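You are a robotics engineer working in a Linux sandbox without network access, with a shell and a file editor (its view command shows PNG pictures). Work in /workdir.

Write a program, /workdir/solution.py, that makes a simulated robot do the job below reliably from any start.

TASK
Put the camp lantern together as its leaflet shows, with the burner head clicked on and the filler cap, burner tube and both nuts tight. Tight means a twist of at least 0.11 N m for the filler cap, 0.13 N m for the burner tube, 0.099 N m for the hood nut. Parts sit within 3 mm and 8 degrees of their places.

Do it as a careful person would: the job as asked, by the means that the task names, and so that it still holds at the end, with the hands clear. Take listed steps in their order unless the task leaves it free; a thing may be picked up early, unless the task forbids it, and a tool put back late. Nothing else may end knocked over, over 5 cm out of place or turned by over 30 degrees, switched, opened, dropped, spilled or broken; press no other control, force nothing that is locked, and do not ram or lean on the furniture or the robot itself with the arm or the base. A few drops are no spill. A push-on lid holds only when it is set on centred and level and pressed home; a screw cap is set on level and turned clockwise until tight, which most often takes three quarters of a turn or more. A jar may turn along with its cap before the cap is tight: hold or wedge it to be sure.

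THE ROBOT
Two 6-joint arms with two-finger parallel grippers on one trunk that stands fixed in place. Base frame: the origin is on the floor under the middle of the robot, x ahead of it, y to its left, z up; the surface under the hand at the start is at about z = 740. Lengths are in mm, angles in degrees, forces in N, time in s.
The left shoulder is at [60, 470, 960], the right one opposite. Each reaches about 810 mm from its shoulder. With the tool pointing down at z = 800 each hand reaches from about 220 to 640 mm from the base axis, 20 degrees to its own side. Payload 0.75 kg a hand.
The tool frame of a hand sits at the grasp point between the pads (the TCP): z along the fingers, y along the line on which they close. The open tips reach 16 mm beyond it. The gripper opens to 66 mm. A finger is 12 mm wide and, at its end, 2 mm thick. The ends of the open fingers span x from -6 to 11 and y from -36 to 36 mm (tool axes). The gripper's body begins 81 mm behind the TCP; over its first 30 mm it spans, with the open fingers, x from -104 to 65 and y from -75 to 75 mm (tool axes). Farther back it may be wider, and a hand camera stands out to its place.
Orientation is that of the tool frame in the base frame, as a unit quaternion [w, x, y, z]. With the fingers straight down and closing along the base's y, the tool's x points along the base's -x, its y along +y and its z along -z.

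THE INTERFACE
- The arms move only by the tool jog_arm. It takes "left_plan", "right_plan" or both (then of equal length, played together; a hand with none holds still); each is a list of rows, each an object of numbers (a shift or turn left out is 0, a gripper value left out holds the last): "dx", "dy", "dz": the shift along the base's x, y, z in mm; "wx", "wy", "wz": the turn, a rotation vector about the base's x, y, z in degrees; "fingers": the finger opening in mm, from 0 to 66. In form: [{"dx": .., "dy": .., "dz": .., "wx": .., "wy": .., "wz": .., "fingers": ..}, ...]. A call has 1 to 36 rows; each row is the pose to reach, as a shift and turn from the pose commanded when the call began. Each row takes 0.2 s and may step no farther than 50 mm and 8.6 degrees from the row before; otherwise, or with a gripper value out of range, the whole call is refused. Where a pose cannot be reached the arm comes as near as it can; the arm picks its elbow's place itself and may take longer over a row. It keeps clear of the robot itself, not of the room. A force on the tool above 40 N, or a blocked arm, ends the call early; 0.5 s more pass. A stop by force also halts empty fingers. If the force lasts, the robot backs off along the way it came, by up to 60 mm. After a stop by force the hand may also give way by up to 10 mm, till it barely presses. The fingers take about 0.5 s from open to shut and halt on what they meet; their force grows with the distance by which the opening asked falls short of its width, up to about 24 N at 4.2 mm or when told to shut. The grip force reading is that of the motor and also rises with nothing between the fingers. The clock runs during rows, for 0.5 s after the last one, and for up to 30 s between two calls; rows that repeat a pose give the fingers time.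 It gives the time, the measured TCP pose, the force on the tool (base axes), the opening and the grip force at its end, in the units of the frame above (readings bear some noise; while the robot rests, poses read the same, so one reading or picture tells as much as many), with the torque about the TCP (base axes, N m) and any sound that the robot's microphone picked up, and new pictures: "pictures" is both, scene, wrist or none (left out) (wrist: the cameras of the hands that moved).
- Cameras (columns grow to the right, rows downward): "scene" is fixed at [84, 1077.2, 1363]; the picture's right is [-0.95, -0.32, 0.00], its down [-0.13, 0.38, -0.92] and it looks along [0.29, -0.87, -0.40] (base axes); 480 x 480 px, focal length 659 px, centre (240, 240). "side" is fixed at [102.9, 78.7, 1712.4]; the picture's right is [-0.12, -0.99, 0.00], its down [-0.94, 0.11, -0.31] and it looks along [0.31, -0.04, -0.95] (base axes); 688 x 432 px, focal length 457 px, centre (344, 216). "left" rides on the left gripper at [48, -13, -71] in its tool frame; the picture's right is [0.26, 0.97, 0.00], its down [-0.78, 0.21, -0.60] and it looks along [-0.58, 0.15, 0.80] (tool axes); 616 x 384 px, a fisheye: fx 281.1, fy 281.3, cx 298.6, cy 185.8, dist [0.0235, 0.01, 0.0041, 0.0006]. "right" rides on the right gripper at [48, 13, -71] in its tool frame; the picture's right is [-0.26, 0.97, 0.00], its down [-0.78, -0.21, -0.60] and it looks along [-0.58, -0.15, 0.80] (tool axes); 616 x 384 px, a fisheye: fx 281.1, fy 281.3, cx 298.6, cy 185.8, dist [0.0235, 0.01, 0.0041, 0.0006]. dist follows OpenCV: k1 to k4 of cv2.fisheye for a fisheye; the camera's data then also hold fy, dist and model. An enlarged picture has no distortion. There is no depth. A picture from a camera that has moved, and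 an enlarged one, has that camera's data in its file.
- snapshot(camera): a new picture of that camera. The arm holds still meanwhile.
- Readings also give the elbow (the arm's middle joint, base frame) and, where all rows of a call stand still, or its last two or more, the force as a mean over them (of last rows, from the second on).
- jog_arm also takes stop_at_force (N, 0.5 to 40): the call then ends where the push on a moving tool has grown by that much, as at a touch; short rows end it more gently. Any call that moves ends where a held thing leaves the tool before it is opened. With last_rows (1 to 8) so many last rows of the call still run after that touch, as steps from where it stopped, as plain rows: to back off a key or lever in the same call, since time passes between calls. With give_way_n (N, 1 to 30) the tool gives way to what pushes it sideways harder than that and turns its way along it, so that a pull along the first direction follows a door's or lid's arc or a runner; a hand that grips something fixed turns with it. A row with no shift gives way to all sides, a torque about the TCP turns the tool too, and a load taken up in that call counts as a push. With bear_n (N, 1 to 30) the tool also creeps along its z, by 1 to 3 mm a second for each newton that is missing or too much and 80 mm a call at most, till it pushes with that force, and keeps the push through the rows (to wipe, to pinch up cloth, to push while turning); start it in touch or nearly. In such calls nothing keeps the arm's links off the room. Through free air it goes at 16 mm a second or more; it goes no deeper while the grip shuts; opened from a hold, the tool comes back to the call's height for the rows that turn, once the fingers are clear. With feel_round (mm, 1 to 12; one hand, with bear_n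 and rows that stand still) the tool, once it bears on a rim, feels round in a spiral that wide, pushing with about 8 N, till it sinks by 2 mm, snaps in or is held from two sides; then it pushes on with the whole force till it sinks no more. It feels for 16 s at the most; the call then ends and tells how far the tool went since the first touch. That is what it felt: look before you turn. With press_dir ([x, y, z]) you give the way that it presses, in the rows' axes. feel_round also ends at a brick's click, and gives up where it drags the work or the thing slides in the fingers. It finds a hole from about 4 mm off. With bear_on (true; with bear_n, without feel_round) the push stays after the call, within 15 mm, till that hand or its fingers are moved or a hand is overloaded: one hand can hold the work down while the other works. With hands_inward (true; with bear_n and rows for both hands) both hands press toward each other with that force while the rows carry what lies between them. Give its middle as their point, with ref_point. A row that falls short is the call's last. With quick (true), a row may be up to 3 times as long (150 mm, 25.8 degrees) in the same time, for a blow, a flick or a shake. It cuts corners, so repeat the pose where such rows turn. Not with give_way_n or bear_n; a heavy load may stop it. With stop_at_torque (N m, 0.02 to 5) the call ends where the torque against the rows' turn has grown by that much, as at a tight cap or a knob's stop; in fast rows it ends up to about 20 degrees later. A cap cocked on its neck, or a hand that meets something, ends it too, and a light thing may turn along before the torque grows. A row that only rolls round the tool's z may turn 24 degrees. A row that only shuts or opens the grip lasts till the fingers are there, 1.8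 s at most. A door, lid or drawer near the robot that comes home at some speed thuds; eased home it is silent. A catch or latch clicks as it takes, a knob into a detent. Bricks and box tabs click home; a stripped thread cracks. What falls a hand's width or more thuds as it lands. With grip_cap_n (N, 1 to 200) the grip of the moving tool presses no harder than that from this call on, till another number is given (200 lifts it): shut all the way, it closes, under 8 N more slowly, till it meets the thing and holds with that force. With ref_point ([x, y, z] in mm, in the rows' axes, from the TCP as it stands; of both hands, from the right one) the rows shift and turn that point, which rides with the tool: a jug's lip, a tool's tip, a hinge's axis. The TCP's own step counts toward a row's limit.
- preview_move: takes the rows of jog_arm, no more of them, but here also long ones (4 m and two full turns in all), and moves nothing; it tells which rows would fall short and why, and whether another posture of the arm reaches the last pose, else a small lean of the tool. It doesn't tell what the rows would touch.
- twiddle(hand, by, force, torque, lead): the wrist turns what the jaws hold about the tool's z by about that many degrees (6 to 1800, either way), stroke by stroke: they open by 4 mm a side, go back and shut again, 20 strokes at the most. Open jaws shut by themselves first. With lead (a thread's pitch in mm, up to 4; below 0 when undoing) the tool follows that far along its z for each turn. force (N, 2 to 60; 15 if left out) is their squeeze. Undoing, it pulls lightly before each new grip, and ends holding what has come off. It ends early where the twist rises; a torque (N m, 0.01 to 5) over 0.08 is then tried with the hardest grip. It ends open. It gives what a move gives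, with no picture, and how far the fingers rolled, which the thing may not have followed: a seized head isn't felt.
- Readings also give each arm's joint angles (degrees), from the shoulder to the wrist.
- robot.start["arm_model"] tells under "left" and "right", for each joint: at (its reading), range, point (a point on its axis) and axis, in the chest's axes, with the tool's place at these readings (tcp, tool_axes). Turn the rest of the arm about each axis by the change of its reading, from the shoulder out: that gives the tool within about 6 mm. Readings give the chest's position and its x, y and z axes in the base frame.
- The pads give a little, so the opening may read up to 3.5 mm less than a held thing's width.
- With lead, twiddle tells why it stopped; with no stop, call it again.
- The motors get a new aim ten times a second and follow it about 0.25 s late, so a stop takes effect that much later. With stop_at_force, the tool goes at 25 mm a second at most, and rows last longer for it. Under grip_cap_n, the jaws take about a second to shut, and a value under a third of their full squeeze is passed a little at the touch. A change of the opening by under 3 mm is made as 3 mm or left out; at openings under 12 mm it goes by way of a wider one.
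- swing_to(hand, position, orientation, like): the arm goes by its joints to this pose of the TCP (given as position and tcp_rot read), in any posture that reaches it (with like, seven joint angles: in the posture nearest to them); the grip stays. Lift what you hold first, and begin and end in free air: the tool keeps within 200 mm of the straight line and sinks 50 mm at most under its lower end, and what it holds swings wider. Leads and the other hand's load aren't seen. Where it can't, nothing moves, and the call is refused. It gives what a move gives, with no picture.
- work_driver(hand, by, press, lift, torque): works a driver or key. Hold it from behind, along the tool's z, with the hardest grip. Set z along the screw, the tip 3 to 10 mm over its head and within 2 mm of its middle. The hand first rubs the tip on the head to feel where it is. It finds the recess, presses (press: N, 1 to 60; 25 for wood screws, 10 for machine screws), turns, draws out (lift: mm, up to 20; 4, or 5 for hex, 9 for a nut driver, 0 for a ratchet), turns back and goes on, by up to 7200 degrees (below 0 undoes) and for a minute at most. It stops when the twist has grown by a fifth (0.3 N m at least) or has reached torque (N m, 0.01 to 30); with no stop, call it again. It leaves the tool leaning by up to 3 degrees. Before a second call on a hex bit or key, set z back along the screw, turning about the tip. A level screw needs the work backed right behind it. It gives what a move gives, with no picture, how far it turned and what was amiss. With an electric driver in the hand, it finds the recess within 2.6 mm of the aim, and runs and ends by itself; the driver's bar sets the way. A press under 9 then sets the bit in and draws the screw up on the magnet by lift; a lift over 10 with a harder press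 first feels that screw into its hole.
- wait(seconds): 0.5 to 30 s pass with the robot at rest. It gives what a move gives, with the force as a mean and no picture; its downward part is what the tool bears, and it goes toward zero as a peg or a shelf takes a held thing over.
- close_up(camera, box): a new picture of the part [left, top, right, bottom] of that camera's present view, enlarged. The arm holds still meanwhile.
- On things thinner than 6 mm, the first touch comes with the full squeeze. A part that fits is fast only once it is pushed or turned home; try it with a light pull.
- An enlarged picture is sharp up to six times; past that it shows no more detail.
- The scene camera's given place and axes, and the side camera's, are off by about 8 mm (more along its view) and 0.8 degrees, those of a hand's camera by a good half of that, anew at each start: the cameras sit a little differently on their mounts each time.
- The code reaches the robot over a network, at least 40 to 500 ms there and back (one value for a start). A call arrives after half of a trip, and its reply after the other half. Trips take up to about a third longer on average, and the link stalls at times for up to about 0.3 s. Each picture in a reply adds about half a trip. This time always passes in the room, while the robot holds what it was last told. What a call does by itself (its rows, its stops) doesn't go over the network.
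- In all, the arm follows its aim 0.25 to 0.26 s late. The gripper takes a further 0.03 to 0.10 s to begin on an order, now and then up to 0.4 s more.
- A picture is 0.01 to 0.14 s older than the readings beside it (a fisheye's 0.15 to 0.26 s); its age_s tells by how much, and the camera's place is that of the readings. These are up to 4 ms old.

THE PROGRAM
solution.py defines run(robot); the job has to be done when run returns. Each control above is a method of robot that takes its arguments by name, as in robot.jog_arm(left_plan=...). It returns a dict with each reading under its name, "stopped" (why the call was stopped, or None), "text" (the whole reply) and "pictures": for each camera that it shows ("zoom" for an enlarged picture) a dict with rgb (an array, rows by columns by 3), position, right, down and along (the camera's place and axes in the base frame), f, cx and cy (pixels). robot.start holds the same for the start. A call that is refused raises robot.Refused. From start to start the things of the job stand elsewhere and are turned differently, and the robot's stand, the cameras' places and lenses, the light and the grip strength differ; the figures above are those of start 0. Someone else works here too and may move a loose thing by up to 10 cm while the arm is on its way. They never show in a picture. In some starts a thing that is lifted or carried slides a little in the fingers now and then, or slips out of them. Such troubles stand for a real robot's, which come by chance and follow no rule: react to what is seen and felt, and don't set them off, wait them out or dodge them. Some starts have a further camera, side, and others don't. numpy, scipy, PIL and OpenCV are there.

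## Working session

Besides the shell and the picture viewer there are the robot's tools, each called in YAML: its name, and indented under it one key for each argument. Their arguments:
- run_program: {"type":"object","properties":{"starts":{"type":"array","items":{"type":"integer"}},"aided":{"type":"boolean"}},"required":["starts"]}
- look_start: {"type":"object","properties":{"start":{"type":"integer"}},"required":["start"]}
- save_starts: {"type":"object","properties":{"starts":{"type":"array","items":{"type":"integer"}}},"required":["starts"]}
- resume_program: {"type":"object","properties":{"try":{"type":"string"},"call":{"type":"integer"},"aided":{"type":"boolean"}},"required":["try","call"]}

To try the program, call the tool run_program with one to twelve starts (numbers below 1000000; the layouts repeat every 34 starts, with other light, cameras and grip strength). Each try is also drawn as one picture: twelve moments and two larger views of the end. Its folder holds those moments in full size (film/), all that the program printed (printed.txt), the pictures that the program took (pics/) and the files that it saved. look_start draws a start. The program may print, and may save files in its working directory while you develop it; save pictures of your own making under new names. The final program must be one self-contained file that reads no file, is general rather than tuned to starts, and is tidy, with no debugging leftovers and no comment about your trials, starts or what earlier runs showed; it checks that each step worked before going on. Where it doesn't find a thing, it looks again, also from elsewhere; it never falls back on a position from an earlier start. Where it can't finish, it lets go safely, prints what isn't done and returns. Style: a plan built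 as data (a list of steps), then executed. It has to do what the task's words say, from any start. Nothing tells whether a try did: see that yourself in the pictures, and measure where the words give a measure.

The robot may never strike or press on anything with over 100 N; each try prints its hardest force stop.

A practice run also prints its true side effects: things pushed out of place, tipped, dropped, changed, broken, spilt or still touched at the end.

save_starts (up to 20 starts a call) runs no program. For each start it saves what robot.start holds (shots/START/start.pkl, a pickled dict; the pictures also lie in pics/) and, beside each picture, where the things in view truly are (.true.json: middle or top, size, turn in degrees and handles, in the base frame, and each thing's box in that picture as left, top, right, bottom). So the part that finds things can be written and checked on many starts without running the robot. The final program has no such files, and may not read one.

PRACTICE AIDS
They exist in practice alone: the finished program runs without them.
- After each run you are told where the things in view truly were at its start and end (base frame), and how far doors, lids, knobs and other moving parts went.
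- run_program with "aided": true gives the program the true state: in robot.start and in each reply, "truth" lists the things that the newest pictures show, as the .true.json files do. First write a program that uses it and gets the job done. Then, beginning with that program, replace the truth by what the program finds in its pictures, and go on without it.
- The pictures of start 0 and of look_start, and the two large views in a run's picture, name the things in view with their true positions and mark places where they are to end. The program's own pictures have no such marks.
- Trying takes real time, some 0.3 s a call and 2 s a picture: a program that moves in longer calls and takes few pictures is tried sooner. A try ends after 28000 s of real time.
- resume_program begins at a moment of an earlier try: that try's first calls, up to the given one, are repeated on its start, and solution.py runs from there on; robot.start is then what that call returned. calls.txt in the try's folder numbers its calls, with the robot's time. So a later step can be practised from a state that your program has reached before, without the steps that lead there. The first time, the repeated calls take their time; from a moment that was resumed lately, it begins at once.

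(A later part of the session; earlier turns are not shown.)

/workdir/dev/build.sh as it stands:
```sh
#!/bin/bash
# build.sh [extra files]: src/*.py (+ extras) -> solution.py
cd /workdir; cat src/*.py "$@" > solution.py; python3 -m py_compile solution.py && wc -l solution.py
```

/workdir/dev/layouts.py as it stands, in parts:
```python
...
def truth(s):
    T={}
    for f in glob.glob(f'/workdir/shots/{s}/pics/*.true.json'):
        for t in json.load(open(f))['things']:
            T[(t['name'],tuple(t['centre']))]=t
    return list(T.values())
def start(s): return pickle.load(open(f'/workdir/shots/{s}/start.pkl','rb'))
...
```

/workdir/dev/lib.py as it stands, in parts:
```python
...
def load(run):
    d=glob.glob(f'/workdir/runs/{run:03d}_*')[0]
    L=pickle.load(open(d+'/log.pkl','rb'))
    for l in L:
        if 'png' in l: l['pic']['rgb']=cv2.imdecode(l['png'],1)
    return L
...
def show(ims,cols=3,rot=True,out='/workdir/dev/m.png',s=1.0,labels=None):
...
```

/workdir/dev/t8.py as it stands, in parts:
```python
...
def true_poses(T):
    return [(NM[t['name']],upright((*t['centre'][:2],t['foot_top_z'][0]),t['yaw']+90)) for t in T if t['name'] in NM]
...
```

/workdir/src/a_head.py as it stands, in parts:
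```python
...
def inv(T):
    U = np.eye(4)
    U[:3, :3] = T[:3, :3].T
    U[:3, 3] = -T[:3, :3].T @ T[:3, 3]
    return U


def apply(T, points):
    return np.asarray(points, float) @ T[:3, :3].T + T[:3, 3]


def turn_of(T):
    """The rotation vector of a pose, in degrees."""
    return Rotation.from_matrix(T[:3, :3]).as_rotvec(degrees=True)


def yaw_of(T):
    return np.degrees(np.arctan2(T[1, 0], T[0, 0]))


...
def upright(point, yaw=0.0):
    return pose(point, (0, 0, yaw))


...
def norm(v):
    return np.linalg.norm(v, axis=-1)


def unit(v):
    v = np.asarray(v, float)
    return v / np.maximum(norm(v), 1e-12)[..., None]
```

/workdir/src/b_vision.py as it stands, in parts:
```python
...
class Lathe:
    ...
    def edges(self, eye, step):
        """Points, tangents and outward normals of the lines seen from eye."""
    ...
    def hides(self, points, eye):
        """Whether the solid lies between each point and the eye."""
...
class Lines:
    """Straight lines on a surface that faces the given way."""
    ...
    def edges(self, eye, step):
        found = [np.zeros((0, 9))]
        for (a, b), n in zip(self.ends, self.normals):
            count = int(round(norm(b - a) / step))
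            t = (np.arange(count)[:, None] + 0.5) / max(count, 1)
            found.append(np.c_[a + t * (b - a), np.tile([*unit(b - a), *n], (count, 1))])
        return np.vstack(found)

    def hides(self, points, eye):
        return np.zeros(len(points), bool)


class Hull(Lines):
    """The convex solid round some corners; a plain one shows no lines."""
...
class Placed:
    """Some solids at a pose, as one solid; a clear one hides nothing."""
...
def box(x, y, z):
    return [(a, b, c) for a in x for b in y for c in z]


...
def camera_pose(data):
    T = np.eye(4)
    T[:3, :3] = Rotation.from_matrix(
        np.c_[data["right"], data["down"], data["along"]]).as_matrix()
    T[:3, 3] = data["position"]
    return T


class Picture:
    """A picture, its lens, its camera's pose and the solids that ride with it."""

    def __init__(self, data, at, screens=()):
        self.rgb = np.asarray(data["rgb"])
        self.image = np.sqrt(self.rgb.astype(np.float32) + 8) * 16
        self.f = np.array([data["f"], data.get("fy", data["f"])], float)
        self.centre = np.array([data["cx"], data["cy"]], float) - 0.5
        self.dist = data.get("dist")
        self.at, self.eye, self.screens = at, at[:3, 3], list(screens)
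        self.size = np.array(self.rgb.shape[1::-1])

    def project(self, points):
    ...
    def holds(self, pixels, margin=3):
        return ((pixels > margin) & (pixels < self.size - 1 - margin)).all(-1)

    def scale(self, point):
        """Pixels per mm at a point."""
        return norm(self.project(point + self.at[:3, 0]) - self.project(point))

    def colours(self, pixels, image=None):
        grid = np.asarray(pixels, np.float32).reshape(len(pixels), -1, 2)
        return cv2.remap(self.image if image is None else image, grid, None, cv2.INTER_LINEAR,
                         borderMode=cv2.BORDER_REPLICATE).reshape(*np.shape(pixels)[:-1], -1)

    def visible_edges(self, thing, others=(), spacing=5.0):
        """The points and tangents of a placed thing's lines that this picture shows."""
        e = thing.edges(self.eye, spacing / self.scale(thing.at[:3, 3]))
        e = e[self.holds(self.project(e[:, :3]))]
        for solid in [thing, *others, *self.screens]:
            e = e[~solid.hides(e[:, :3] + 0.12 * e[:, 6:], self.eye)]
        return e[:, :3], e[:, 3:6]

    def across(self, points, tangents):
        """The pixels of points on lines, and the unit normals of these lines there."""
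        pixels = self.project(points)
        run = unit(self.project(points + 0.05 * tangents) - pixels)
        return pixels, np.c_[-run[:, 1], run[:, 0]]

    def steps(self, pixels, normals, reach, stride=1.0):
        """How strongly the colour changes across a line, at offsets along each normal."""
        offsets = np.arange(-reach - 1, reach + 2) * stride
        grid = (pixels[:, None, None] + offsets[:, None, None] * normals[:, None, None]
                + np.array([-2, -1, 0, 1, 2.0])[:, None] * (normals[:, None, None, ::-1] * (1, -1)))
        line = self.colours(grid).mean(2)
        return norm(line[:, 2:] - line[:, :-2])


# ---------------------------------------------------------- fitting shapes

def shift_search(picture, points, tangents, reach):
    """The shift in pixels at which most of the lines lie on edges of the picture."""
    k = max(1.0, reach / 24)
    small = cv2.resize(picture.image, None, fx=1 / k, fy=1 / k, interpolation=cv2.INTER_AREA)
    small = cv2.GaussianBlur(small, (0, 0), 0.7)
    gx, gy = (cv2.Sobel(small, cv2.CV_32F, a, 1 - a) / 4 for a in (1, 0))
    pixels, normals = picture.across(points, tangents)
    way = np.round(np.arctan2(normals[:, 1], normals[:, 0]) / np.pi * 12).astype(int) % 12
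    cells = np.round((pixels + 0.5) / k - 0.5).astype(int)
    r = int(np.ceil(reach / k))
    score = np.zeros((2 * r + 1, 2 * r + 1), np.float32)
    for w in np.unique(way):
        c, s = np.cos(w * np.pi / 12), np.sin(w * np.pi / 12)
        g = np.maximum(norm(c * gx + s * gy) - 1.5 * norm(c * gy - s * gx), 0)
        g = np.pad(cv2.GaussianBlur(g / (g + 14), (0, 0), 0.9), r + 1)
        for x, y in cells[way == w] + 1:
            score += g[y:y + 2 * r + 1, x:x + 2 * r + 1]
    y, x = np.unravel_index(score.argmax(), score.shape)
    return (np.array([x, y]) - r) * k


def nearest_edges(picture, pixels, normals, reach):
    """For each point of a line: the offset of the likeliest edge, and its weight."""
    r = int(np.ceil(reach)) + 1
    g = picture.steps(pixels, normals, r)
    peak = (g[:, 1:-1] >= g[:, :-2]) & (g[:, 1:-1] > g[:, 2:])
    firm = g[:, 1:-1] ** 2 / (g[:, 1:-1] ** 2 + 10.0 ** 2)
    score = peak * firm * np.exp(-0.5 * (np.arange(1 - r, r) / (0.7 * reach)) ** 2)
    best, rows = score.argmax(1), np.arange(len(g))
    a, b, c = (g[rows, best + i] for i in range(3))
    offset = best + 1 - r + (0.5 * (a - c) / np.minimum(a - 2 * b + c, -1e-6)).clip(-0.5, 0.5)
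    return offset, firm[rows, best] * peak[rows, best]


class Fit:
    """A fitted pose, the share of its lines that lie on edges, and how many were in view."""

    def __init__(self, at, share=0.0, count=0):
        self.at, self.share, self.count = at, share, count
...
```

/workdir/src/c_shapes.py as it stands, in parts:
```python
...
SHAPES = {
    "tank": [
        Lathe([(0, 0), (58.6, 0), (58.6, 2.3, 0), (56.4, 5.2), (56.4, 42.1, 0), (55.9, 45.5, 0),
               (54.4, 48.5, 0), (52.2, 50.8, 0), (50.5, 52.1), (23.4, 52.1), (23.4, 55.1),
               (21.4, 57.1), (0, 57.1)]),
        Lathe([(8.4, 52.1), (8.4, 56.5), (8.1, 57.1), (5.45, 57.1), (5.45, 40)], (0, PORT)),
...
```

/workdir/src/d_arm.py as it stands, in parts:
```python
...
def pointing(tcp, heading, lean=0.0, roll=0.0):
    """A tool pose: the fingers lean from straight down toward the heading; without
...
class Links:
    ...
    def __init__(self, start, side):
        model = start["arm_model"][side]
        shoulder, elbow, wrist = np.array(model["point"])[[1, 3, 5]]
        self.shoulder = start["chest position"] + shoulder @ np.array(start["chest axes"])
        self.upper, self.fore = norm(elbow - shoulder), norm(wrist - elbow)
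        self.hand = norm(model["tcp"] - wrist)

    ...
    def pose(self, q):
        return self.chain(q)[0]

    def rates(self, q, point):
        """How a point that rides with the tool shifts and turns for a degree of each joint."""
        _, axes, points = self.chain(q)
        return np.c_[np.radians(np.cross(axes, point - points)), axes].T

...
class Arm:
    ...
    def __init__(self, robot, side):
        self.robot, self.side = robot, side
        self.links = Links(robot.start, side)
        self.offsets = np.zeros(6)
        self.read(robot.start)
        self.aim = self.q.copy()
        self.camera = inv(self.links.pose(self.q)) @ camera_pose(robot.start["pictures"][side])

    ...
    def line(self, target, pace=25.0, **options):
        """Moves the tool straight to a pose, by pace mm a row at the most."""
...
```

View /workdir/dev/m.png

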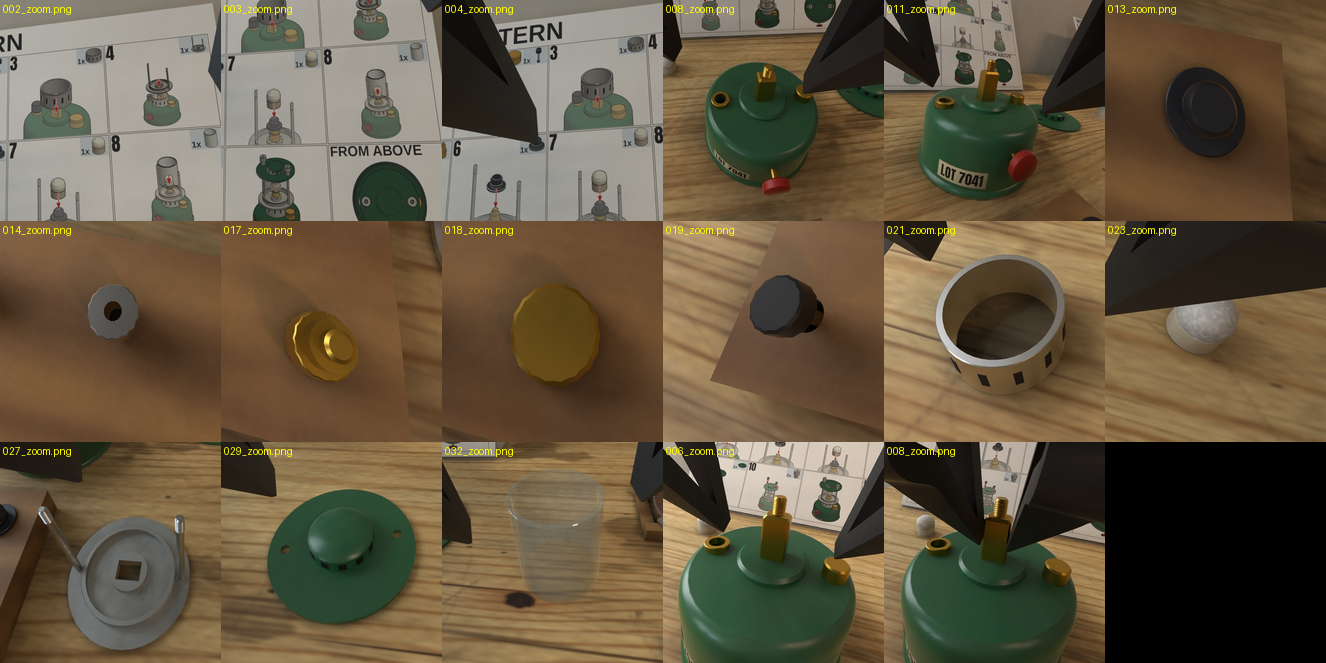

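```bash
cd /workdir; python3 - <<'E'
s=open('src/b_vision.py').read()
i=s.index('# ---------------------------------------------------------- fitting shapes')
s=s[:i]+'''# ---------------------------------------------------------- fitting shapes

def shift_search(picture, points, tangents, reach):
    """The shift in pixels at which most of the lines lie on edges, and their share there."""
    k = max(1, round(reach / 24))
    maps = picture.edge_maps(k)
    pixels, normals = picture.across(points, tangents)
    way = np.round(np.arctan2(normals[:, 1], normals[:, 0]) / np.pi * 12).astype(int) % 12
    cells = np.round((pixels + 0.5) / k - 0.5).astype(int) + Picture.PAD
    r = min(int(np.ceil(reach / k)), Picture.PAD - 1)
    score = sum(maps[w][y - r:y + r + 1, x - r:x + r + 1] for w, (x, y) in zip(way, cells))
    y, x = np.unravel_index(score.argmax(), score.shape)
    return (np.array([x, y]) - r) * k, score.max() / len(points)


def shifted(picture, thing, doubt, search, others=()):
    """The pose near a placed thing's at which its lines match best, and how well."""
    points, tangents = picture.visible_edges(thing, others, 6.0)
    if len(points) < 8:
        return thing.at, 0.0
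    middle = points.mean(0)
    shift, score = shift_search(picture, points, tangents, search * picture.scale(middle))
    J = (picture.project(middle + 0.01 * np.eye(3)) - picture.project(middle)).T / 0.01
    gain = doubt[:3, :3] @ J.T
    return pose(gain @ np.linalg.solve(J @ gain + 1e-3 * np.eye(2), shift)) @ thing.at, score


def nearest_edges(picture, pixels, normals, reach):
    """For each point of a line: the offset of the likeliest edge, and its weight."""
    r = int(np.ceil(reach)) + 1
    g = picture.steps(pixels, normals, r)
    peak = (g[:, 1:-1] >= g[:, :-2]) & (g[:, 1:-1] > g[:, 2:])
    firm = g[:, 1:-1] ** 2 / (g[:, 1:-1] ** 2 + 10.0 ** 2)
    score = peak * firm * np.exp(-0.5 * (np.arange(1 - r, r) / (0.7 * reach)) ** 2)
    best, rows = score.argmax(1), np.arange(len(g))
    a, b, c = (g[rows, best + i] for i in range(3))
    offset = best + 1 - r + (0.5 * (a - c) / np.minimum(a - 2 * b + c, -1e-6)).clip(-0.5, 0.5)
    return offset, firm[rows, best] * peak[rows, best]


def spread(*deviations):
    """The covariance of independent errors: shifts along x, y, z and turns round them."""
    return np.diag(np.square(deviations, dtype=float))


def change(before, after, pivot=(0, 0, 0)):
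    """The shift of a thing's pivot and its turn between two poses."""
    return np.r_[apply(after, pivot) - apply(before, pivot), turn_of(after @ inv(before))]


def changed(at, by, pivot=(0, 0, 0)):
    centre = apply(at, pivot)
    return pose(centre + by[:3], by[3:]) @ pose(-centre) @ at


class Fit:
    """A fitted pose, its covariance, and the share of the lines in view that lie on edges."""

    def __init__(self, at, doubt, share=0.0, count=0):
        self.at, self.doubt, self.share, self.count = at, doubt, share, count


def fit(pictures, solids, guess, doubt, search=0.0, others=(), pivot=(0, 0, 0), begin=None):
    """Moves the solids from the guess till their lines lie on the pictures' edges.
    doubt is the covariance of the guess at the pivot; search, in mm, looks that far first."""
    at, stiff = guess if begin is None else begin, np.linalg.inv(doubt)
    if search:
        at, _ = shifted(pictures[0], Placed(solids, at), doubt, search, others)
    for stage, reach in enumerate((9, 7, 6, 5, 4, 3, 3, 2.5, 2, 2, 2)):
        if stage in (0, 3, 7):
            seen = [p.visible_edges(Placed(solids, at), others) for p in pictures]
            seen = [(apply(inv(at), x), t @ at[:3, :3]) for x, t in seen]
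        count = sum(len(x) for x, _ in seen)
        if count < 12:
            return Fit(at, doubt)
        rows, found = [], []
        for view, (x, t) in zip(pictures, seen):
            if len(x):
                points = apply(at, x)
                pixels, normals = view.across(points, t @ at[:3, :3].T)
                offset, weight = nearest_edges(view, pixels, normals, reach)
                pull = np.stack([((view.project(points + 0.01 * a) - pixels) * normals).sum(1)
                                 for a in np.eye(3)], 1) / 0.01
                rows.append(np.c_[pull, np.radians(np.cross(points - apply(at, pivot), pull))])
                noise = (0.4 * reach) ** 2 + (0.15 * norm(pull)) ** 2
                found.append([offset, weight, min(1, 40 / len(x)) / noise])
        J, (offset, weight, trust) = np.vstack(rows), np.hstack(found)
        off, move = change(guess, at, pivot), np.zeros(6)
        for _ in range(4):
            w = weight * trust / (1 + ((offset - J @ move) / (0.35 * reach)) ** 2)
            left = np.linalg.inv(J.T * w @ J + stiff)
            move = left @ (J.T * w @ offset - stiff @ off)
        at = changed(at, move, pivot)
    return Fit(at, left, float(np.mean(weight * (abs(offset - J @ move) < 1.5))), count)
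'''
s=s.replace('''    def __init__(self, data, at, screens=()):
        self.rgb = np.asarray(data["rgb"])''','''    PAD = 40

    def __init__(self, data, at, screens=()):
        self.maps = {}
        self.rgb = np.asarray(data["rgb"])''')
s=s.replace('''        return norm(line[:, 2:] - line[:, :-2])
''','''        return norm(line[:, 2:] - line[:, :-2])

    def edge_maps(self, k):
        """For twelve directions, where the picture, k times smaller, has such an edge."""
        if k not in self.maps:
            small = cv2.resize(self.image, None, fx=1 / k, fy=1 / k, interpolation=cv2.INTER_AREA)
            small = cv2.GaussianBlur(small, (0, 0), 0.7)
            gx, gy = (cv2.Sobel(small, cv2.CV_32F, a, 1 - a) / 4 for a in (1, 0))
            self.maps[k] = []
            for a in np.arange(12, dtype=np.float32) * np.pi / 12:
                c, s = np.cos(a), np.sin(a)
                g = np.maximum(norm(c * gx + s * gy) - 1.5 * norm(c * gy - s * gx), 0)
                self.maps[k].append(np.pad(cv2.GaussianBlur(g / (g + 14), (0, 0), 0.9), self.PAD))
        return self.maps[k]
''')
open('src/b_vision.py','w').write(s)
E
cat > src/e_hand.py <<'E'


# --------------------------------------------------------------- the hands

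def both_fingers(points, gap):
    return [(np.array(points, float) + (0, gap / 2, 0)) * (1, side, 1) for side in (1, -1)]


def finger_lines(gap):
    front, back, notch = (8.1, -0.12, 16.2), (-1.9, -0.12, 16.2), (1.85, 1.67, -1.5)
    ends = [(front, back), (back, (-15.8, 3.76, -22.2)), (front, (13.6, 2.75, -12.2)),
            ((8.1, 1.7, 16.2), (13.6, 14.4, -12.2)), (notch, (4.9, 3.25, -17.2)),
            (notch, (-5.65, 3.76, -22.2))]
    return [Lines(e) for e in both_fingers(ends, gap)]


def finger_bodies(gap):
    corners = (box((8.6, -2.4), (-0.5, 2.3), (16.7,)) + box((21, -26), (6, 24), (-40,))
               + box((28, -26), (6, 24), (-55,)))
    return [Hull(c, plain=True) for c in both_fingers(corners, gap)]


class Hand(Arm):
    """An arm with its fingers and its camera.  The offsets of its joints are learnt
    from things that are known to stand upright at a known height."""

    def __init__(self, robot, side):
        super().__init__(robot, side)
        self.lens = robot.start["pictures"][side]
        self.camera = inv(self.links.pose(self.q)) @ camera_pose(self.lens)
        self.mount = np.eye(4)
        back = np.linalg.inv(self.links.rates(self.q, self.tool[:3, 3]))
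        self.vague = back @ spread(4, 4, 4, 2, 2, 2) @ back.T + 0.1 * np.eye(6)
        self.doubt, self.learnt_at = self.vague, self.q

    def picture(self, data):
        read = self.links.pose(self.q)
        crept = pose(data["position"] - (read @ self.camera)[:3, 3])
        tool = crept @ self.tool
        picture = Picture(data, tool @ self.mount @ inv(crept @ read) @ camera_pose(data),
                          [Placed(finger_bodies(self.gap), tool)])
        picture.tool = tool
        return picture

    def snapshot(self):
        return self.picture(self.robot.snapshot(camera=self.side)["pictures"][self.side])

    def zoom(self, points):
        """An enlarged picture round these points."""
        view = Picture(self.lens, self.tool @ self.mount @ self.camera)
        pixels = view.project(points).clip(0, view.size)
        size = np.clip(np.ptp(pixels, axis=0).max(), 90, view.size[1] - 2)
        corner = ((pixels.min(0) + pixels.max(0) - size) / 2).clip(0, view.size - size - 1)
        frame = [int(v) for v in (*corner, *(corner.astype(int) + size))]
        return self.picture(self.robot.close_up(camera=self.side, box=frame)["pictures"]["zoom"])

    def grip(self, gap, **options):
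        self.read(self.robot.jog_arm(**{self.side + "_plan": [{"fingers": float(gap)}]}, **options))

    def find_fingers(self):
        """Measures where the fingers truly lie in the camera's view."""
        ends = np.vstack([lines.ends for lines in finger_lines(self.gap)]).reshape(-1, 3)
        view = self.zoom(apply(self.tool, np.vstack([ends + 8, ends - 8])))
        view.screens, tool = [], view.tool
        ray = unit(tool[:3, 3] - view.eye)
        best = max((fit([view], finger_lines(self.gap), tool, spread(4, 4, 4, 0.2, 0.2, 0.2), 10,
                        begin=pose(depth * ray) @ tool) for depth in (-7, -3.5, 0, 3.5, 7)),
                   key=lambda f: f.share)
        if best.share > 0.5:
            self.mount = inv(best.at) @ tool @ self.mount
        return best.share > 0.5

    def measure(self, view, solids, guess, search, others=(), pivot=(0, 0, 0), loose=(15, 10)):
        """Fits a thing that stands upright, loose by so many mm and degrees."""
        travel = min(norm((self.q - self.learnt_at)[:5]) / 150, 0.4)
        self.doubt, self.learnt_at = self.doubt + self.vague * (travel ** 2 + 0.001), self.q
        J = self.links.rates(self.q + self.offsets, apply(guess, pivot))
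        doubt = J @ self.doubt @ J.T + spread(loose[0], loose[0], 0.2, 0.1, 0.1, loose[1])
        found = fit([view], solids, guess, doubt, search, others, pivot)
        again = fit([view], solids, guess, doubt, 0, others, pivot, found.at)
        found = max(found, again, key=lambda f: f.share)
        found.gain = -self.doubt @ J.T @ np.linalg.inv(doubt)
        found.step, found.gained = change(guess, found.at, pivot), doubt - found.doubt
        found.pivot, found.height = pivot, guess[2, 3]
        return found

    def learn(self, found):
        """Takes a measurement into the joints' offsets; gives the thing's pose."""
        before = self.tool
        self.offsets = self.offsets + found.gain @ found.step
        self.doubt = self.doubt - found.gain @ found.gained @ found.gain.T
        at = self.tool @ inv(before) @ found.at
        at = upright(apply(at, found.pivot), yaw_of(at)) @ pose(np.negative(found.pivot))
        at[2, 3] = found.height
        return at
E
sed -i '/self.camera = inv(self.links.pose(self.q)) @ camera_pose(robot.start/d' src/d_arm.py
cat > dev/debug.py <<'E'


# ---- dev only
import pickle as _pk, time as _tm, traceback as _tb
np.set_printoptions(suppress=True,linewidth=220,precision=2)
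_LOG=open('out.txt','w'); _N=[0,0,0.0]; _FITS=[]
def log(*a): print(f'[{_N[0]} {_N[2]:.0f}s]',*a,file=_LOG,flush=True)
class Rec:
    def __init__(s,r): s.r=r; s.start=r.start; s.Refused=r.Refused
    def __getattr__(s,n):
        def f(**k):
            _N[0]+=1
            try: out=getattr(s.r,n)(**k)
            except s.Refused as e: log('REFUSED',n,e); raise
            _N[2]=out.get('time',_N[2])
            if out.get('stopped'): log('stopped',n,out['stopped'])
            if out.get('sound') or out.get('sounds'): log('SOUND',out.get('sound'),out.get('sounds'))
            open('replies.txt','a').write(f"--- {_N[0]} {n} { {a:(b if not a.endswith('plan') else len(b)) for a,b in k.items()} }\n{out.get('text')}\n")
            return out
        return f
def keep(tag,view,**k):
    """saves a picture with its camera for offline work"""
    d=dict(tag=tag,call=_N[0],png=cv2.imencode('.png',view.rgb)[1],f=view.f,centre=view.centre,dist=view.dist,at=view.at,tool=getattr(view,'tool',None),**k)
    _pk.dump(d,open('views.pkl','ab'))
E
cat > dev/x2.py <<'E'
def run(robot):
    robot=Rec(robot)
    H={s:Hand(robot,s) for s in('left','right')}
    for s,y in(('left',1),('right',-1)): H[s].line(pointing((280,y*360,1020),-y*10))
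    for s,y in(('left',1),('right',-1)):
        h=H[s]
        for k,(P,hd,ln) in enumerate([((400,y*170,990),0,-8),((430,y*60,950),-y*20,5),((470,y*270,950),-y*20,5)]):
            h.line(pointing(P,hd,ln),40)
            for gap in(66,14):
                h.grip(gap)
                if k==0:
                    ok=h.find_fingers(); log(s,gap,ok,h.mount[:3,3],turn_of(h.mount))
                keep(f'{s}{k}',h.snapshot(),gap=h.gap,q=h.q,side=s)
        h.line(pointing((280,y*360,1020),-y*10),40)
E
dev/build.sh dev/debug.py dev/x2.py
```

```text
737 solution.py
```

run_program:
  starts: [0,5,19,23,26,28]

```text
start 0: the program ran to its end; ended at 56 s after 38 calls; force stops 0; side effects: none; picture: runs/015_start0/film.png
truly, at the start (base frame, mm): pump plunger middle [328.0, 154.0, 770.0], turned -85.0 degrees; slotted collar middle [589.0, 296.0, 754.0], turned -55.0 degrees; lantern frame middle [396.0, -55.0, 782.0], turned -89.0 degrees; hard mantle middle [624.0, 165.0, 754.0], turned -100.0 degrees; glass globe middle [542.0, -259.0, 774.0], turned -75.0 degrees; lantern hood middle [575.0, -118.0, 748.0], turned -76.0 degrees; filler cap middle [333.0, 96.0, 774.0], turned -85.0 degrees; burner tube middle [338.0, 38.0, 781.0], turned -85.0 degrees; burner head middle [414.0, 44.0, 774.0], turned -85.0 degrees; hood nut middle [404.0, 160.0, 777.0], turned -85.0 degrees; hood nut middle [409.0, 102.0, 777.0], turned -85.0 degrees; drilled parts block middle [371.0, 99.0, 757.0], turned -85.0 degrees; lantern tank middle [523.0, 50.0, 789.0], turned -90.0 degrees
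truly, at the end (base frame, mm): pump plunger middle [328.0, 154.0, 770.0], turned -85.0 degrees; slotted collar middle [589.0, 296.0, 754.0], turned -55.0 degrees; lantern frame middle [396.0, -55.0, 782.0], turned -89.0 degrees; hard mantle middle [624.0, 165.0, 754.0], turned -100.0 degrees; glass globe middle [542.0, -259.0, 774.0], turned -75.0 degrees; lantern hood middle [575.0, -118.0, 748.0], turned -76.0 degrees; filler cap middle [333.0, 96.0, 774.0], turned -85.0 degrees; burner tube middle [338.0, 38.0, 781.0], turned -85.0 degrees; burner head middle [414.0, 44.0, 774.0], turned -85.0 degrees; hood nut middle [404.0, 160.0, 777.0], turned -85.0 degrees; hood nut middle [409.0, 102.0, 777.0], turned -85.0 degrees; friction plate middle [460.0, -388.0, 754.0], turned -76.0 degrees; long plate rest middle [460.0, -460.0, 746.0], turned -90.0 degrees; friction plate middle [460.0, -532.0, 754.0], turned -90.0 degrees; drilled parts block middle [371.0, 99.0, 757.0], turned -85.0 degrees; friction plate middle [605.0, -388.0, 754.0], turned -62.0 degrees

start 5: the program ran to its end; ended at 47 s after 38 calls; force stops 0; side effects: none; picture: runs/015_start5/film.png
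truly, at the start (base frame, mm): pump plunger middle [300.0, 172.0, 770.0], turned -75.0 degrees; slotted collar middle [536.0, 215.0, 754.0], turned -100.0 degrees; lantern frame middle [354.0, -78.0, 782.0], turned -65.0 degrees; hard mantle middle [527.0, 123.0, 754.0], turned -97.0 degrees; glass globe middle [487.0, -188.0, 774.0], turned -115.0 degrees; lantern hood middle [612.0, -207.0, 748.0], turned -109.0 degrees; filler cap middle [315.0, 116.0, 774.0], turned -75.0 degrees; burner tube middle [330.0, 60.0, 781.0], turned -75.0 degrees; burner head middle [403.0, 80.0, 774.0], turned -75.0 degrees; hood nut middle [373.0, 192.0, 777.0], turned -75.0 degrees; hood nut middle [388.0, 136.0, 777.0], turned -75.0 degrees; drilled parts block middle [351.0, 126.0, 757.0], turned -75.0 degrees; lantern tank middle [523.0, 0.0, 789.0], turned -90.0 degrees
truly, at the end (base frame, mm): pump plunger middle [300.0, 172.0, 770.0], turned -75.0 degrees; slotted collar middle [536.0, 215.0, 754.0], turned -100.0 degrees; lantern frame middle [354.0, -78.0, 782.0], turned -65.0 degrees; hard mantle middle [527.0, 123.0, 754.0], turned -97.0 degrees; glass globe middle [487.0, -188.0, 774.0], turned -115.0 degrees; lantern hood middle [612.0, -207.0, 748.0], turned -109.0 degrees; filler cap middle [315.0, 116.0, 774.0], turned -75.0 degrees; burner tube middle [330.0, 60.0, 781.0], turned -75.0 degrees; burner head middle [403.0, 80.0, 774.0], turned -75.0 degrees; hood nut middle [373.0, 192.0, 777.0], turned -75.0 degrees; hood nut middle [388.0, 136.0, 777.0], turned -75.0 degrees; friction plate middle [460.0, -438.0, 754.0], turned -76.0 degrees; long plate rest middle [460.0, -510.0, 746.0], turned -90.0 degrees; drilled parts block middle [351.0, 126.0,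 757.0], turned -75.0 degrees; friction plate middle [460.0, -582.0, 754.0], turned -90.0 degrees; friction plate middle [605.0, -438.0, 754.0], turned -62.0 degrees

start 19: the program ran to its end; ended at 54 s after 38 calls; force stops 0; side effects: none; picture: runs/015_start19/film.png
truly, at the start (base frame, mm): pump plunger middle [372.0, 196.0, 770.0], turned -89.0 degrees; slotted collar middle [588.0, 244.0, 754.0], turned -84.0 degrees; lantern frame middle [411.0, -118.0, 782.0], turned -62.0 degrees; hard mantle middle [640.0, 172.0, 754.0], turned -56.0 degrees; glass globe middle [556.0, -136.0, 774.0], turned -111.0 degrees; lantern hood middle [665.0, -200.0, 748.0], turned -101.0 degrees; filler cap middle [373.0, 138.0, 774.0], turned -89.0 degrees; burner tube middle [375.0, 80.0, 781.0], turned -89.0 degrees; burner head middle [451.0, 81.0, 774.0], turned -89.0 degrees; hood nut middle [448.0, 197.0, 777.0], turned -89.0 degrees; hood nut middle [449.0, 139.0, 777.0], turned -89.0 degrees; drilled parts block middle [411.0, 138.0, 757.0], turned -89.0 degrees; lantern tank middle [573.0, 0.0, 789.0], turned -90.0 degrees
truly, at the end (base frame, mm): pump plunger middle [372.0, 196.0, 770.0], turned -89.0 degrees; slotted collar middle [588.0, 244.0, 754.0], turned -84.0 degrees; lantern frame middle [411.0, -118.0, 782.0], turned -62.0 degrees; hard mantle middle [640.0, 172.0, 754.0], turned -56.0 degrees; glass globe middle [556.0, -136.0, 774.0], turned -111.0 degrees; lantern hood middle [665.0, -200.0, 748.0], turned -101.0 degrees; filler cap middle [373.0, 138.0, 774.0], turned -89.0 degrees; burner tube middle [375.0, 80.0, 781.0], turned -89.0 degrees; burner head middle [451.0, 81.0, 774.0], turned -89.0 degrees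; hood nut middle [448.0, 197.0, 777.0], turned -89.0 degrees; hood nut middle [449.0, 139.0, 777.0], turned -89.0 degrees; friction plate middle [510.0, -438.0, 754.0], turned -76.0 degrees; drilled parts block middle [411.0, 138.0, 757.0], turned -89.0 degrees; long plate rest middle [510.0, -510.0, 746.0], turned -90.0 degrees; friction plate middle [510.0, -582.0, 754.0], turned -90.0 degrees

start 23: the program ran to its end; ended at 52 s after 38 calls; force stops 0; side effects: none; picture: runs/015_start23/film.png
truly, at the start (base frame, mm): pump plunger middle [482.0, 226.0, 770.0], turned -89.0 degrees; slotted collar middle [668.0, 239.0, 754.0], turned -80.0 degrees; lantern frame middle [480.0, -137.0, 782.0], turned -71.0 degrees; hard mantle middle [668.0, 116.0, 754.0], turned -68.0 degrees; glass globe middle [591.0, -295.0, 774.0], turned -62.0 degrees; lantern hood middle [621.0, -148.0, 748.0], turned -96.0 degrees; filler cap middle [483.0, 168.0, 774.0], turned -89.0 degrees; burner tube middle [484.0, 110.0, 781.0], turned -89.0 degrees; burner head middle [560.0, 112.0, 774.0], turned -89.0 degrees; hood nut middle [558.0, 228.0, 777.0], turned -89.0 degrees; hood nut middle [559.0, 170.0, 777.0], turned -89.0 degrees; drilled parts block middle [521.0, 169.0, 757.0], turned -89.0 degrees; lantern tank middle [523.0, 0.0, 789.0], turned -90.0 degrees
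truly, at the end (base frame, mm): pump plunger middle [482.0, 226.0, 770.0], turned -89.0 degrees; slotted collar middle [668.0, 239.0, 754.0], turned -80.0 degrees; lantern frame middle [480.0, -137.0, 782.0], turned -71.0 degrees; hard mantle middle [668.0, 116.0, 754.0], turned -68.0 degrees; glass globe middle [591.0, -295.0, 774.0], turned -62.0 degrees; lantern hood middle [621.0, -148.0, 748.0], turned -96.0 degrees; filler cap middle [483.0, 168.0, 774.0], turned -89.0 degrees; burner tube middle [484.0, 110.0, 781.0], turned -89.0 degrees; burner head middle [560.0, 112.0, 774.0], turned -89.0 degrees; hood nut middle [558.0, 228.0, 777.0], turned -89.0 degrees; hood nut middle [559.0, 170.0, 777.0], turned -89.0 degrees; friction plate middle [460.0, -438.0, 754.0], turned -76.0 degrees; long plate rest middle [460.0, -510.0, 746.0], turned -90.0 degrees; friction plate middle [460.0, -582.0, 754.0], turned -90.0 degrees; drilled parts block middle [521.0, 169.0, 757.0], turned -89.0 degrees; friction plate middle [605.0, -438.0, 754.0], turned -62.0 degrees

start 26: the program ran to its end; ended at 38 s after 38 calls; force stops 0; side effects: none; picture: runs/015_start26/film.png
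truly, at the start (base frame, mm): pump plunger middle [330.0, 153.0, 770.0], turned -88.0 degrees; slotted collar middle [549.0, 122.0, 754.0], turned -107.0 degrees; lantern frame middle [464.0, -145.0, 782.0], turned -69.0 degrees; hard mantle middle [552.0, 190.0, 754.0], turned -100.0 degrees; glass globe middle [510.0, -303.0, 774.0], turned -60.0 degrees; lantern hood middle [604.0, -133.0, 748.0], turned -89.0 degrees; filler cap middle [333.0, 95.0, 774.0], turned -88.0 degrees; burner tube middle [335.0, 38.0, 781.0], turned -88.0 degrees; burner head middle [411.0, 40.0, 774.0], turned -88.0 degrees; hood nut middle [406.0, 156.0, 777.0], turned -88.0 degrees; hood nut middle [409.0, 98.0, 777.0], turned -88.0 degrees; drilled parts block middle [371.0, 97.0, 757.0], turned -88.0 degrees; lantern tank middle [523.0, 0.0, 789.0], turned -90.0 degrees
truly, at the end (base frame, mm): pump plunger middle [330.0, 153.0, 770.0], turned -88.0 degrees; slotted collar middle [549.0, 122.0, 754.0], turned -107.0 degrees; lantern frame middle [464.0, -145.0, 782.0], turned -69.0 degrees; hard mantle middle [552.0, 190.0, 754.0], turned -100.0 degrees; glass globe middle [510.0, -303.0, 774.0], turned -60.0 degrees; lantern hood middle [604.0, -133.0, 748.0], turned -89.0 degrees; filler cap middle [333.0, 95.0, 774.0], turned -88.0 degrees; burner tube middle [335.0, 38.0, 781.0], turned -88.0 degrees; burner head middle [411.0, 40.0, 774.0], turned -88.0 degrees; hood nut middle [406.0, 156.0, 777.0], turned -88.0 degrees; hood nut middle [409.0, 98.0, 777.0], turned -88.0 degrees; friction plate middle [460.0, -438.0, 754.0], turned -76.0 degrees; long plate rest middle [460.0, -510.0, 746.0], turned -90.0 degrees; drilled parts block middle [371.0, 97.0, 757.0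], turned -88.0 degrees; friction plate middle [460.0, -582.0, 754.0], turned -90.0 degrees; friction plate middle [605.0, -438.0, 754.0], turned -62.0 degrees

start 28: the program ran to its end; ended at 56 s after 38 calls; force stops 0; side effects: none; picture: runs/015_start28/film.png
truly, at the start (base frame, mm): pump plunger middle [456.0, 335.0, 770.0], turned -91.0 degrees; slotted collar middle [682.0, 329.0, 754.0], turned -124.0 degrees; lantern frame middle [450.0, 2.0, 782.0], turned -79.0 degrees; hard mantle middle [591.0, 217.0, 754.0], turned -68.0 degrees; glass globe middle [489.0, -161.0, 774.0], turned -108.0 degrees; lantern hood middle [608.0, -88.0, 748.0], turned -133.0 degrees; filler cap middle [455.0, 277.0, 774.0], turned -91.0 degrees; burner tube middle [454.0, 219.0, 781.0], turned -91.0 degrees; burner head middle [530.0, 217.0, 774.0], turned -91.0 degrees; hood nut middle [532.0, 333.0, 777.0], turned -91.0 degrees; hood nut middle [531.0, 275.0, 777.0], turned -91.0 degrees; drilled parts block middle [493.0, 276.0, 757.0], turned -91.0 degrees; lantern tank middle [623.0, 100.0, 789.0], turned -90.0 degrees; friction plate middle [560.0, -338.0, 754.0], turned -76.0 degrees
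truly, at the end (base frame, mm): pump plunger middle [456.0, 335.0, 770.0], turned -91.0 degrees; slotted collar middle [682.0, 329.0, 754.0], turned -124.0 degrees; lantern frame middle [450.0, 2.0, 782.0], turned -79.0 degrees; hard mantle middle [591.0, 217.0, 754.0], turned -68.0 degrees; glass globe middle [489.0, -161.0, 774.0], turned -108.0 degrees; lantern hood middle [608.0, -88.0, 748.0], turned -133.0 degrees; filler cap middle [455.0, 277.0, 774.0], turned -91.0 degrees; burner tube middle [454.0, 219.0, 781.0], turned -91.0 degrees; burner head middle [530.0, 217.0, 774.0], turned -91.0 degrees; hood nut middle [532.0, 333.0, 777.0], turned -91.0 degrees; hood nut middle [531.0, 275.0, 777.0], turned -91.0 degrees; drilled parts block middle [493.0, 276.0, 757.0], turned -91.0 degrees; friction plate middle [560.0, -338.0, 754.0], turned -76.0 degrees; long plate rest middle [560.0, -410.0, 746.0], turned -90.0 degrees; friction plate middle [560.0, -482.0, 754.0], turned -90.0 degrees
```

```bash
cd /workdir; cat runs/015_*/out.txt | cut -c1-120; cat >> dev/lib.py <<'E'
def views(d):
    out=[]
    d=d if isinstance(d,str) else glob.glob(f'/workdir/runs/{d:03d}_*')[0]
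    f=open(d+'/views.pkl','rb')
    while True:
        try: v=pickle.load(f)
        except EOFError: break
        p=Picture(dict(rgb=cv2.imdecode(v['png'],1),f=v['f'][0],fy=v['f'][1],cx=v['centre'][0]+.5,cy=v['centre'][1]+.5,dist=v['dist']),v['at'])
        p.__dict__.update({k:x for k,x in v.items() if k not in('png','f','centre','dist','at')})
        if 'gap' in v: p.screens=[Placed(finger_bodies(v['gap']),v['tool'])]
        out.append(p)
    return out
E
cd dev; python3 -c "
from lib import *
V=views('/workdir/runs/015_start28')
show([v.rgb for v in V[:3]+V[6:9]],3,s=.8)"
```

```text
[5 11s] left 66 True [ 1.69 -0.15 -0.44] [-0.05  0.04  0.01]
[8 14s] left 14 True [ 1.35 -0.04  0.37] [-0.14  0.1   0.1 ]
[23 35s] right 66 True [2.62 2.15 4.87] [-0.07 -0.08  0.08]
[26 38s] right 14 True [2.38 2.45 5.18] [-0.1  -0.12  0.01]
[5 10s] left 66 True [-4.6   0.09 -3.35] [ 0.06  0.03 -0.03]
[8 13s] left 14 True [-4.76  0.26 -3.03] [0.04 0.09 0.05]
[23 34s] right 66 True [2.57 2.97 4.89] [-0.08  0.04  0.08]
[26 37s] right 14 True [2.4  2.9  5.68] [-0.05  0.1  -0.  ]
[5 10s] left 66 True [-0.41  2.83 -2.79] [ 0.08  0.02 -0.12]
[8 13s] left 14 True [-0.61  3.02 -2.51] [ 0.05  0.06 -0.07]
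[23 33s] right 66 True [-4.44 -6.44 -1.84] [-0.13 -0.02  0.15]
[26 35s] right 14 True [-4.51 -6.35 -1.65] [-0.21 -0.01  0.13]
[5 9s] left 66 True [-1.01  0.69 -3.11] [ 0.19 -0.01 -0.23]
[8 11s] left 14 True [-1.42  0.79 -2.27] [ 0.34 -0.02 -0.22]
[23 25s] right 66 True [ 0.37 -1.24  0.82] [-0.13  0.01  0.2 ]
[26 27s] right 14 True [-0.16 -1.31  1.63] [-0.14  0.04  0.16]
[5 11s] left 66 True [ 3.49 -4.18 -1.81] [-0.11 -0.02  0.12]
[8 14s] left 14 True [ 2.79 -3.88 -0.21] [-0.18 -0.01  0.22]
[23 35s] right 66 True [ 0.47 -2.29 -3.62] [-0.01  0.05 -0.04]
[26 38s] right 14 True [ 0.18 -2.46 -2.98] [-0.02  0.1  -0.09]
[5 10s] left 66 True [-4.01  2.19  9.48] [ 0.13  0.06 -0.12]
[8 12s] left 14 True [-3.93  1.99  9.24] [ 0.23  0.1  -0.06]
[23 30s] right 66 True [0.57 3.2  4.95] [-0.07  0.07  0.01]
[26 32s] right 14 True [0.67 3.28 4.75] [-0.09  0.13 -0.01]
```

View /workdir/dev/m.png

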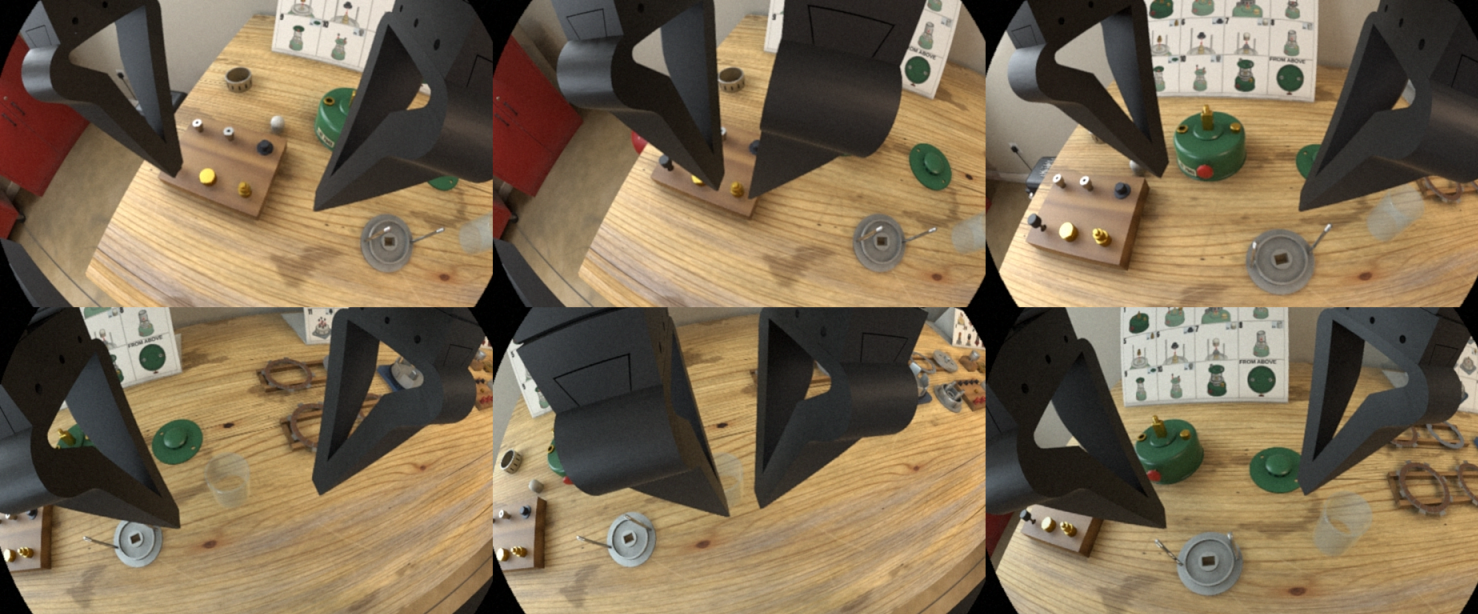

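```bash
cd /workdir/dev; cat > s1.py <<'E'
from lib import *
from layouts import truth,start
from t8 import true_poses,tool
import time
def allviews():
    for s in (0,5,19,23,26,28):
        for v in views(f'/workdir/runs/015_start{s}'): yield s,v
def startviews():
    for s in range(34):
        S=start(s)
        for h in('left','right'):
            d=S['pictures'][h];T=tool(S,h);p=Picture(d,camera_pose(d),[Placed(finger_bodies(66),T)]);p.tag=h;p.tool=T;p.gap=66
            yield s,p
def aligned(s,p):
    tp=true_poses(truth(s));O=pose((450,0,750))
    sol=[Placed(SHAPES[n],inv(O)@a) for n,a in tp if n!='globe']
    D=spread(20,20,8,3,3,3)
    f=fit([p],sol,O,D,search=40);f=fit([p],sol,f.at,D)
    return [(n,f.at@inv(O)@a) for n,a in tp],f.share
if __name__=='__main__':
    C={}
    for s,p in list(allviews())[::2]+list(startviews()):
        tp,sh=aligned(s,p)
        if sh<.5: continue
        L=np.log(p.rgb.astype('f4')+6)
        g=np.mgrid[300:700:10,-300:300:10,740:741].reshape(3,-1).T*1.;g=g[p.holds(p.project(g))];g=g[~p.screens[0].hides(g,p.eye)]
        F=lambda c:np.stack([c.mean(-1),c[...,0]-c[...,1],c[...,2]-c[...,1]],-1)
        c=F(p.colours(p.project(g),L));t=np.median(c,0)
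        C.setdefault('table',[]).append(t);C.setdefault('tablemad',[]).append(np.median(abs(c-t),0))
        for n,a in tp:
            P={'tank':[(30*np.cos(k),30*np.sin(k),52) for k in range(6)],'hood':[(30*np.cos(k),30*np.sin(k),3) for k in range(6)],'frame':[(20*np.cos(k),20*np.sin(k),4) for k in range(6)],'block':[(0,y,27) for y in(-60,-30,0,30,60)],'collar':[(0,0,14),(10,0,14),(0,10,14),(0,-10,14)],'mantle':[(0,0,14),(0,0,18)],'globe':[(0,0,34),(10,0,34),(0,10,34),(0,-10,34)]}.get(n)
            if P is None: continue
            P=apply(a,P)
            if not p.holds(p.project(P)).all() or p.screens[0].hides(P,p.eye).any(): continue
            C.setdefault(n,[]).append(np.median(F(p.colours(p.project(P),L)),0)-t)
    for n,v in C.items(): print(n,len(v),*np.percentile(v,[3,20,50,80,97],axis=0).T)
E
python3 s1.py
```

```text
table 92 [4.68 4.82 4.89 4.96 5.04] [0.13 0.16 0.19 0.21 0.24] [-0.42 -0.4  -0.38 -0.36 -0.33]
tablemad 92 [0.08 0.11 0.13 0.15 0.21] [0.02 0.03 0.03 0.04 0.05] [0.03 0.03 0.04 0.06 0.09]
collar 48 [-1.15 -1.06 -0.99 -0.88 -0.63] [-0.06 -0.04 -0.02  0.01  0.03] [-0.06  0.02  0.04  0.07  0.15]
frame 76 [-0.34 -0.29 -0.24 -0.15  0.1 ] [-0.2  -0.17 -0.15 -0.13 -0.1 ] [0.26 0.28 0.3  0.32 0.34]
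mantle 40 [0.17 0.29 0.36 0.44 0.6 ] [-0.19 -0.18 -0.17 -0.16 -0.11] [0.25 0.32 0.33 0.35 0.37]
block 59 [-0.35 -0.29 -0.21 -0.03  0.1 ] [-0.05 -0.01  0.09  0.11  0.12] [-0.03 -0.01  0.02  0.2   0.26]
tank 16 [-0.72 -0.7  -0.67 -0.65 -0.53] [-0.7  -0.7  -0.67 -0.63 -0.61] [-0.    0.01  0.02  0.04  0.05]
globe 54 [-0.13 -0.02  0.09  0.17  0.23] [-0.18 -0.16 -0.12 -0.06  0.02] [-0.04  0.13  0.22  0.27  0.31]
hood 39 [-0.8  -0.77 -0.72 -0.68 -0.54] [-0.7  -0.68 -0.66 -0.64 -0.59] [-0.02 -0.01  0.    0.01  0.04]
```

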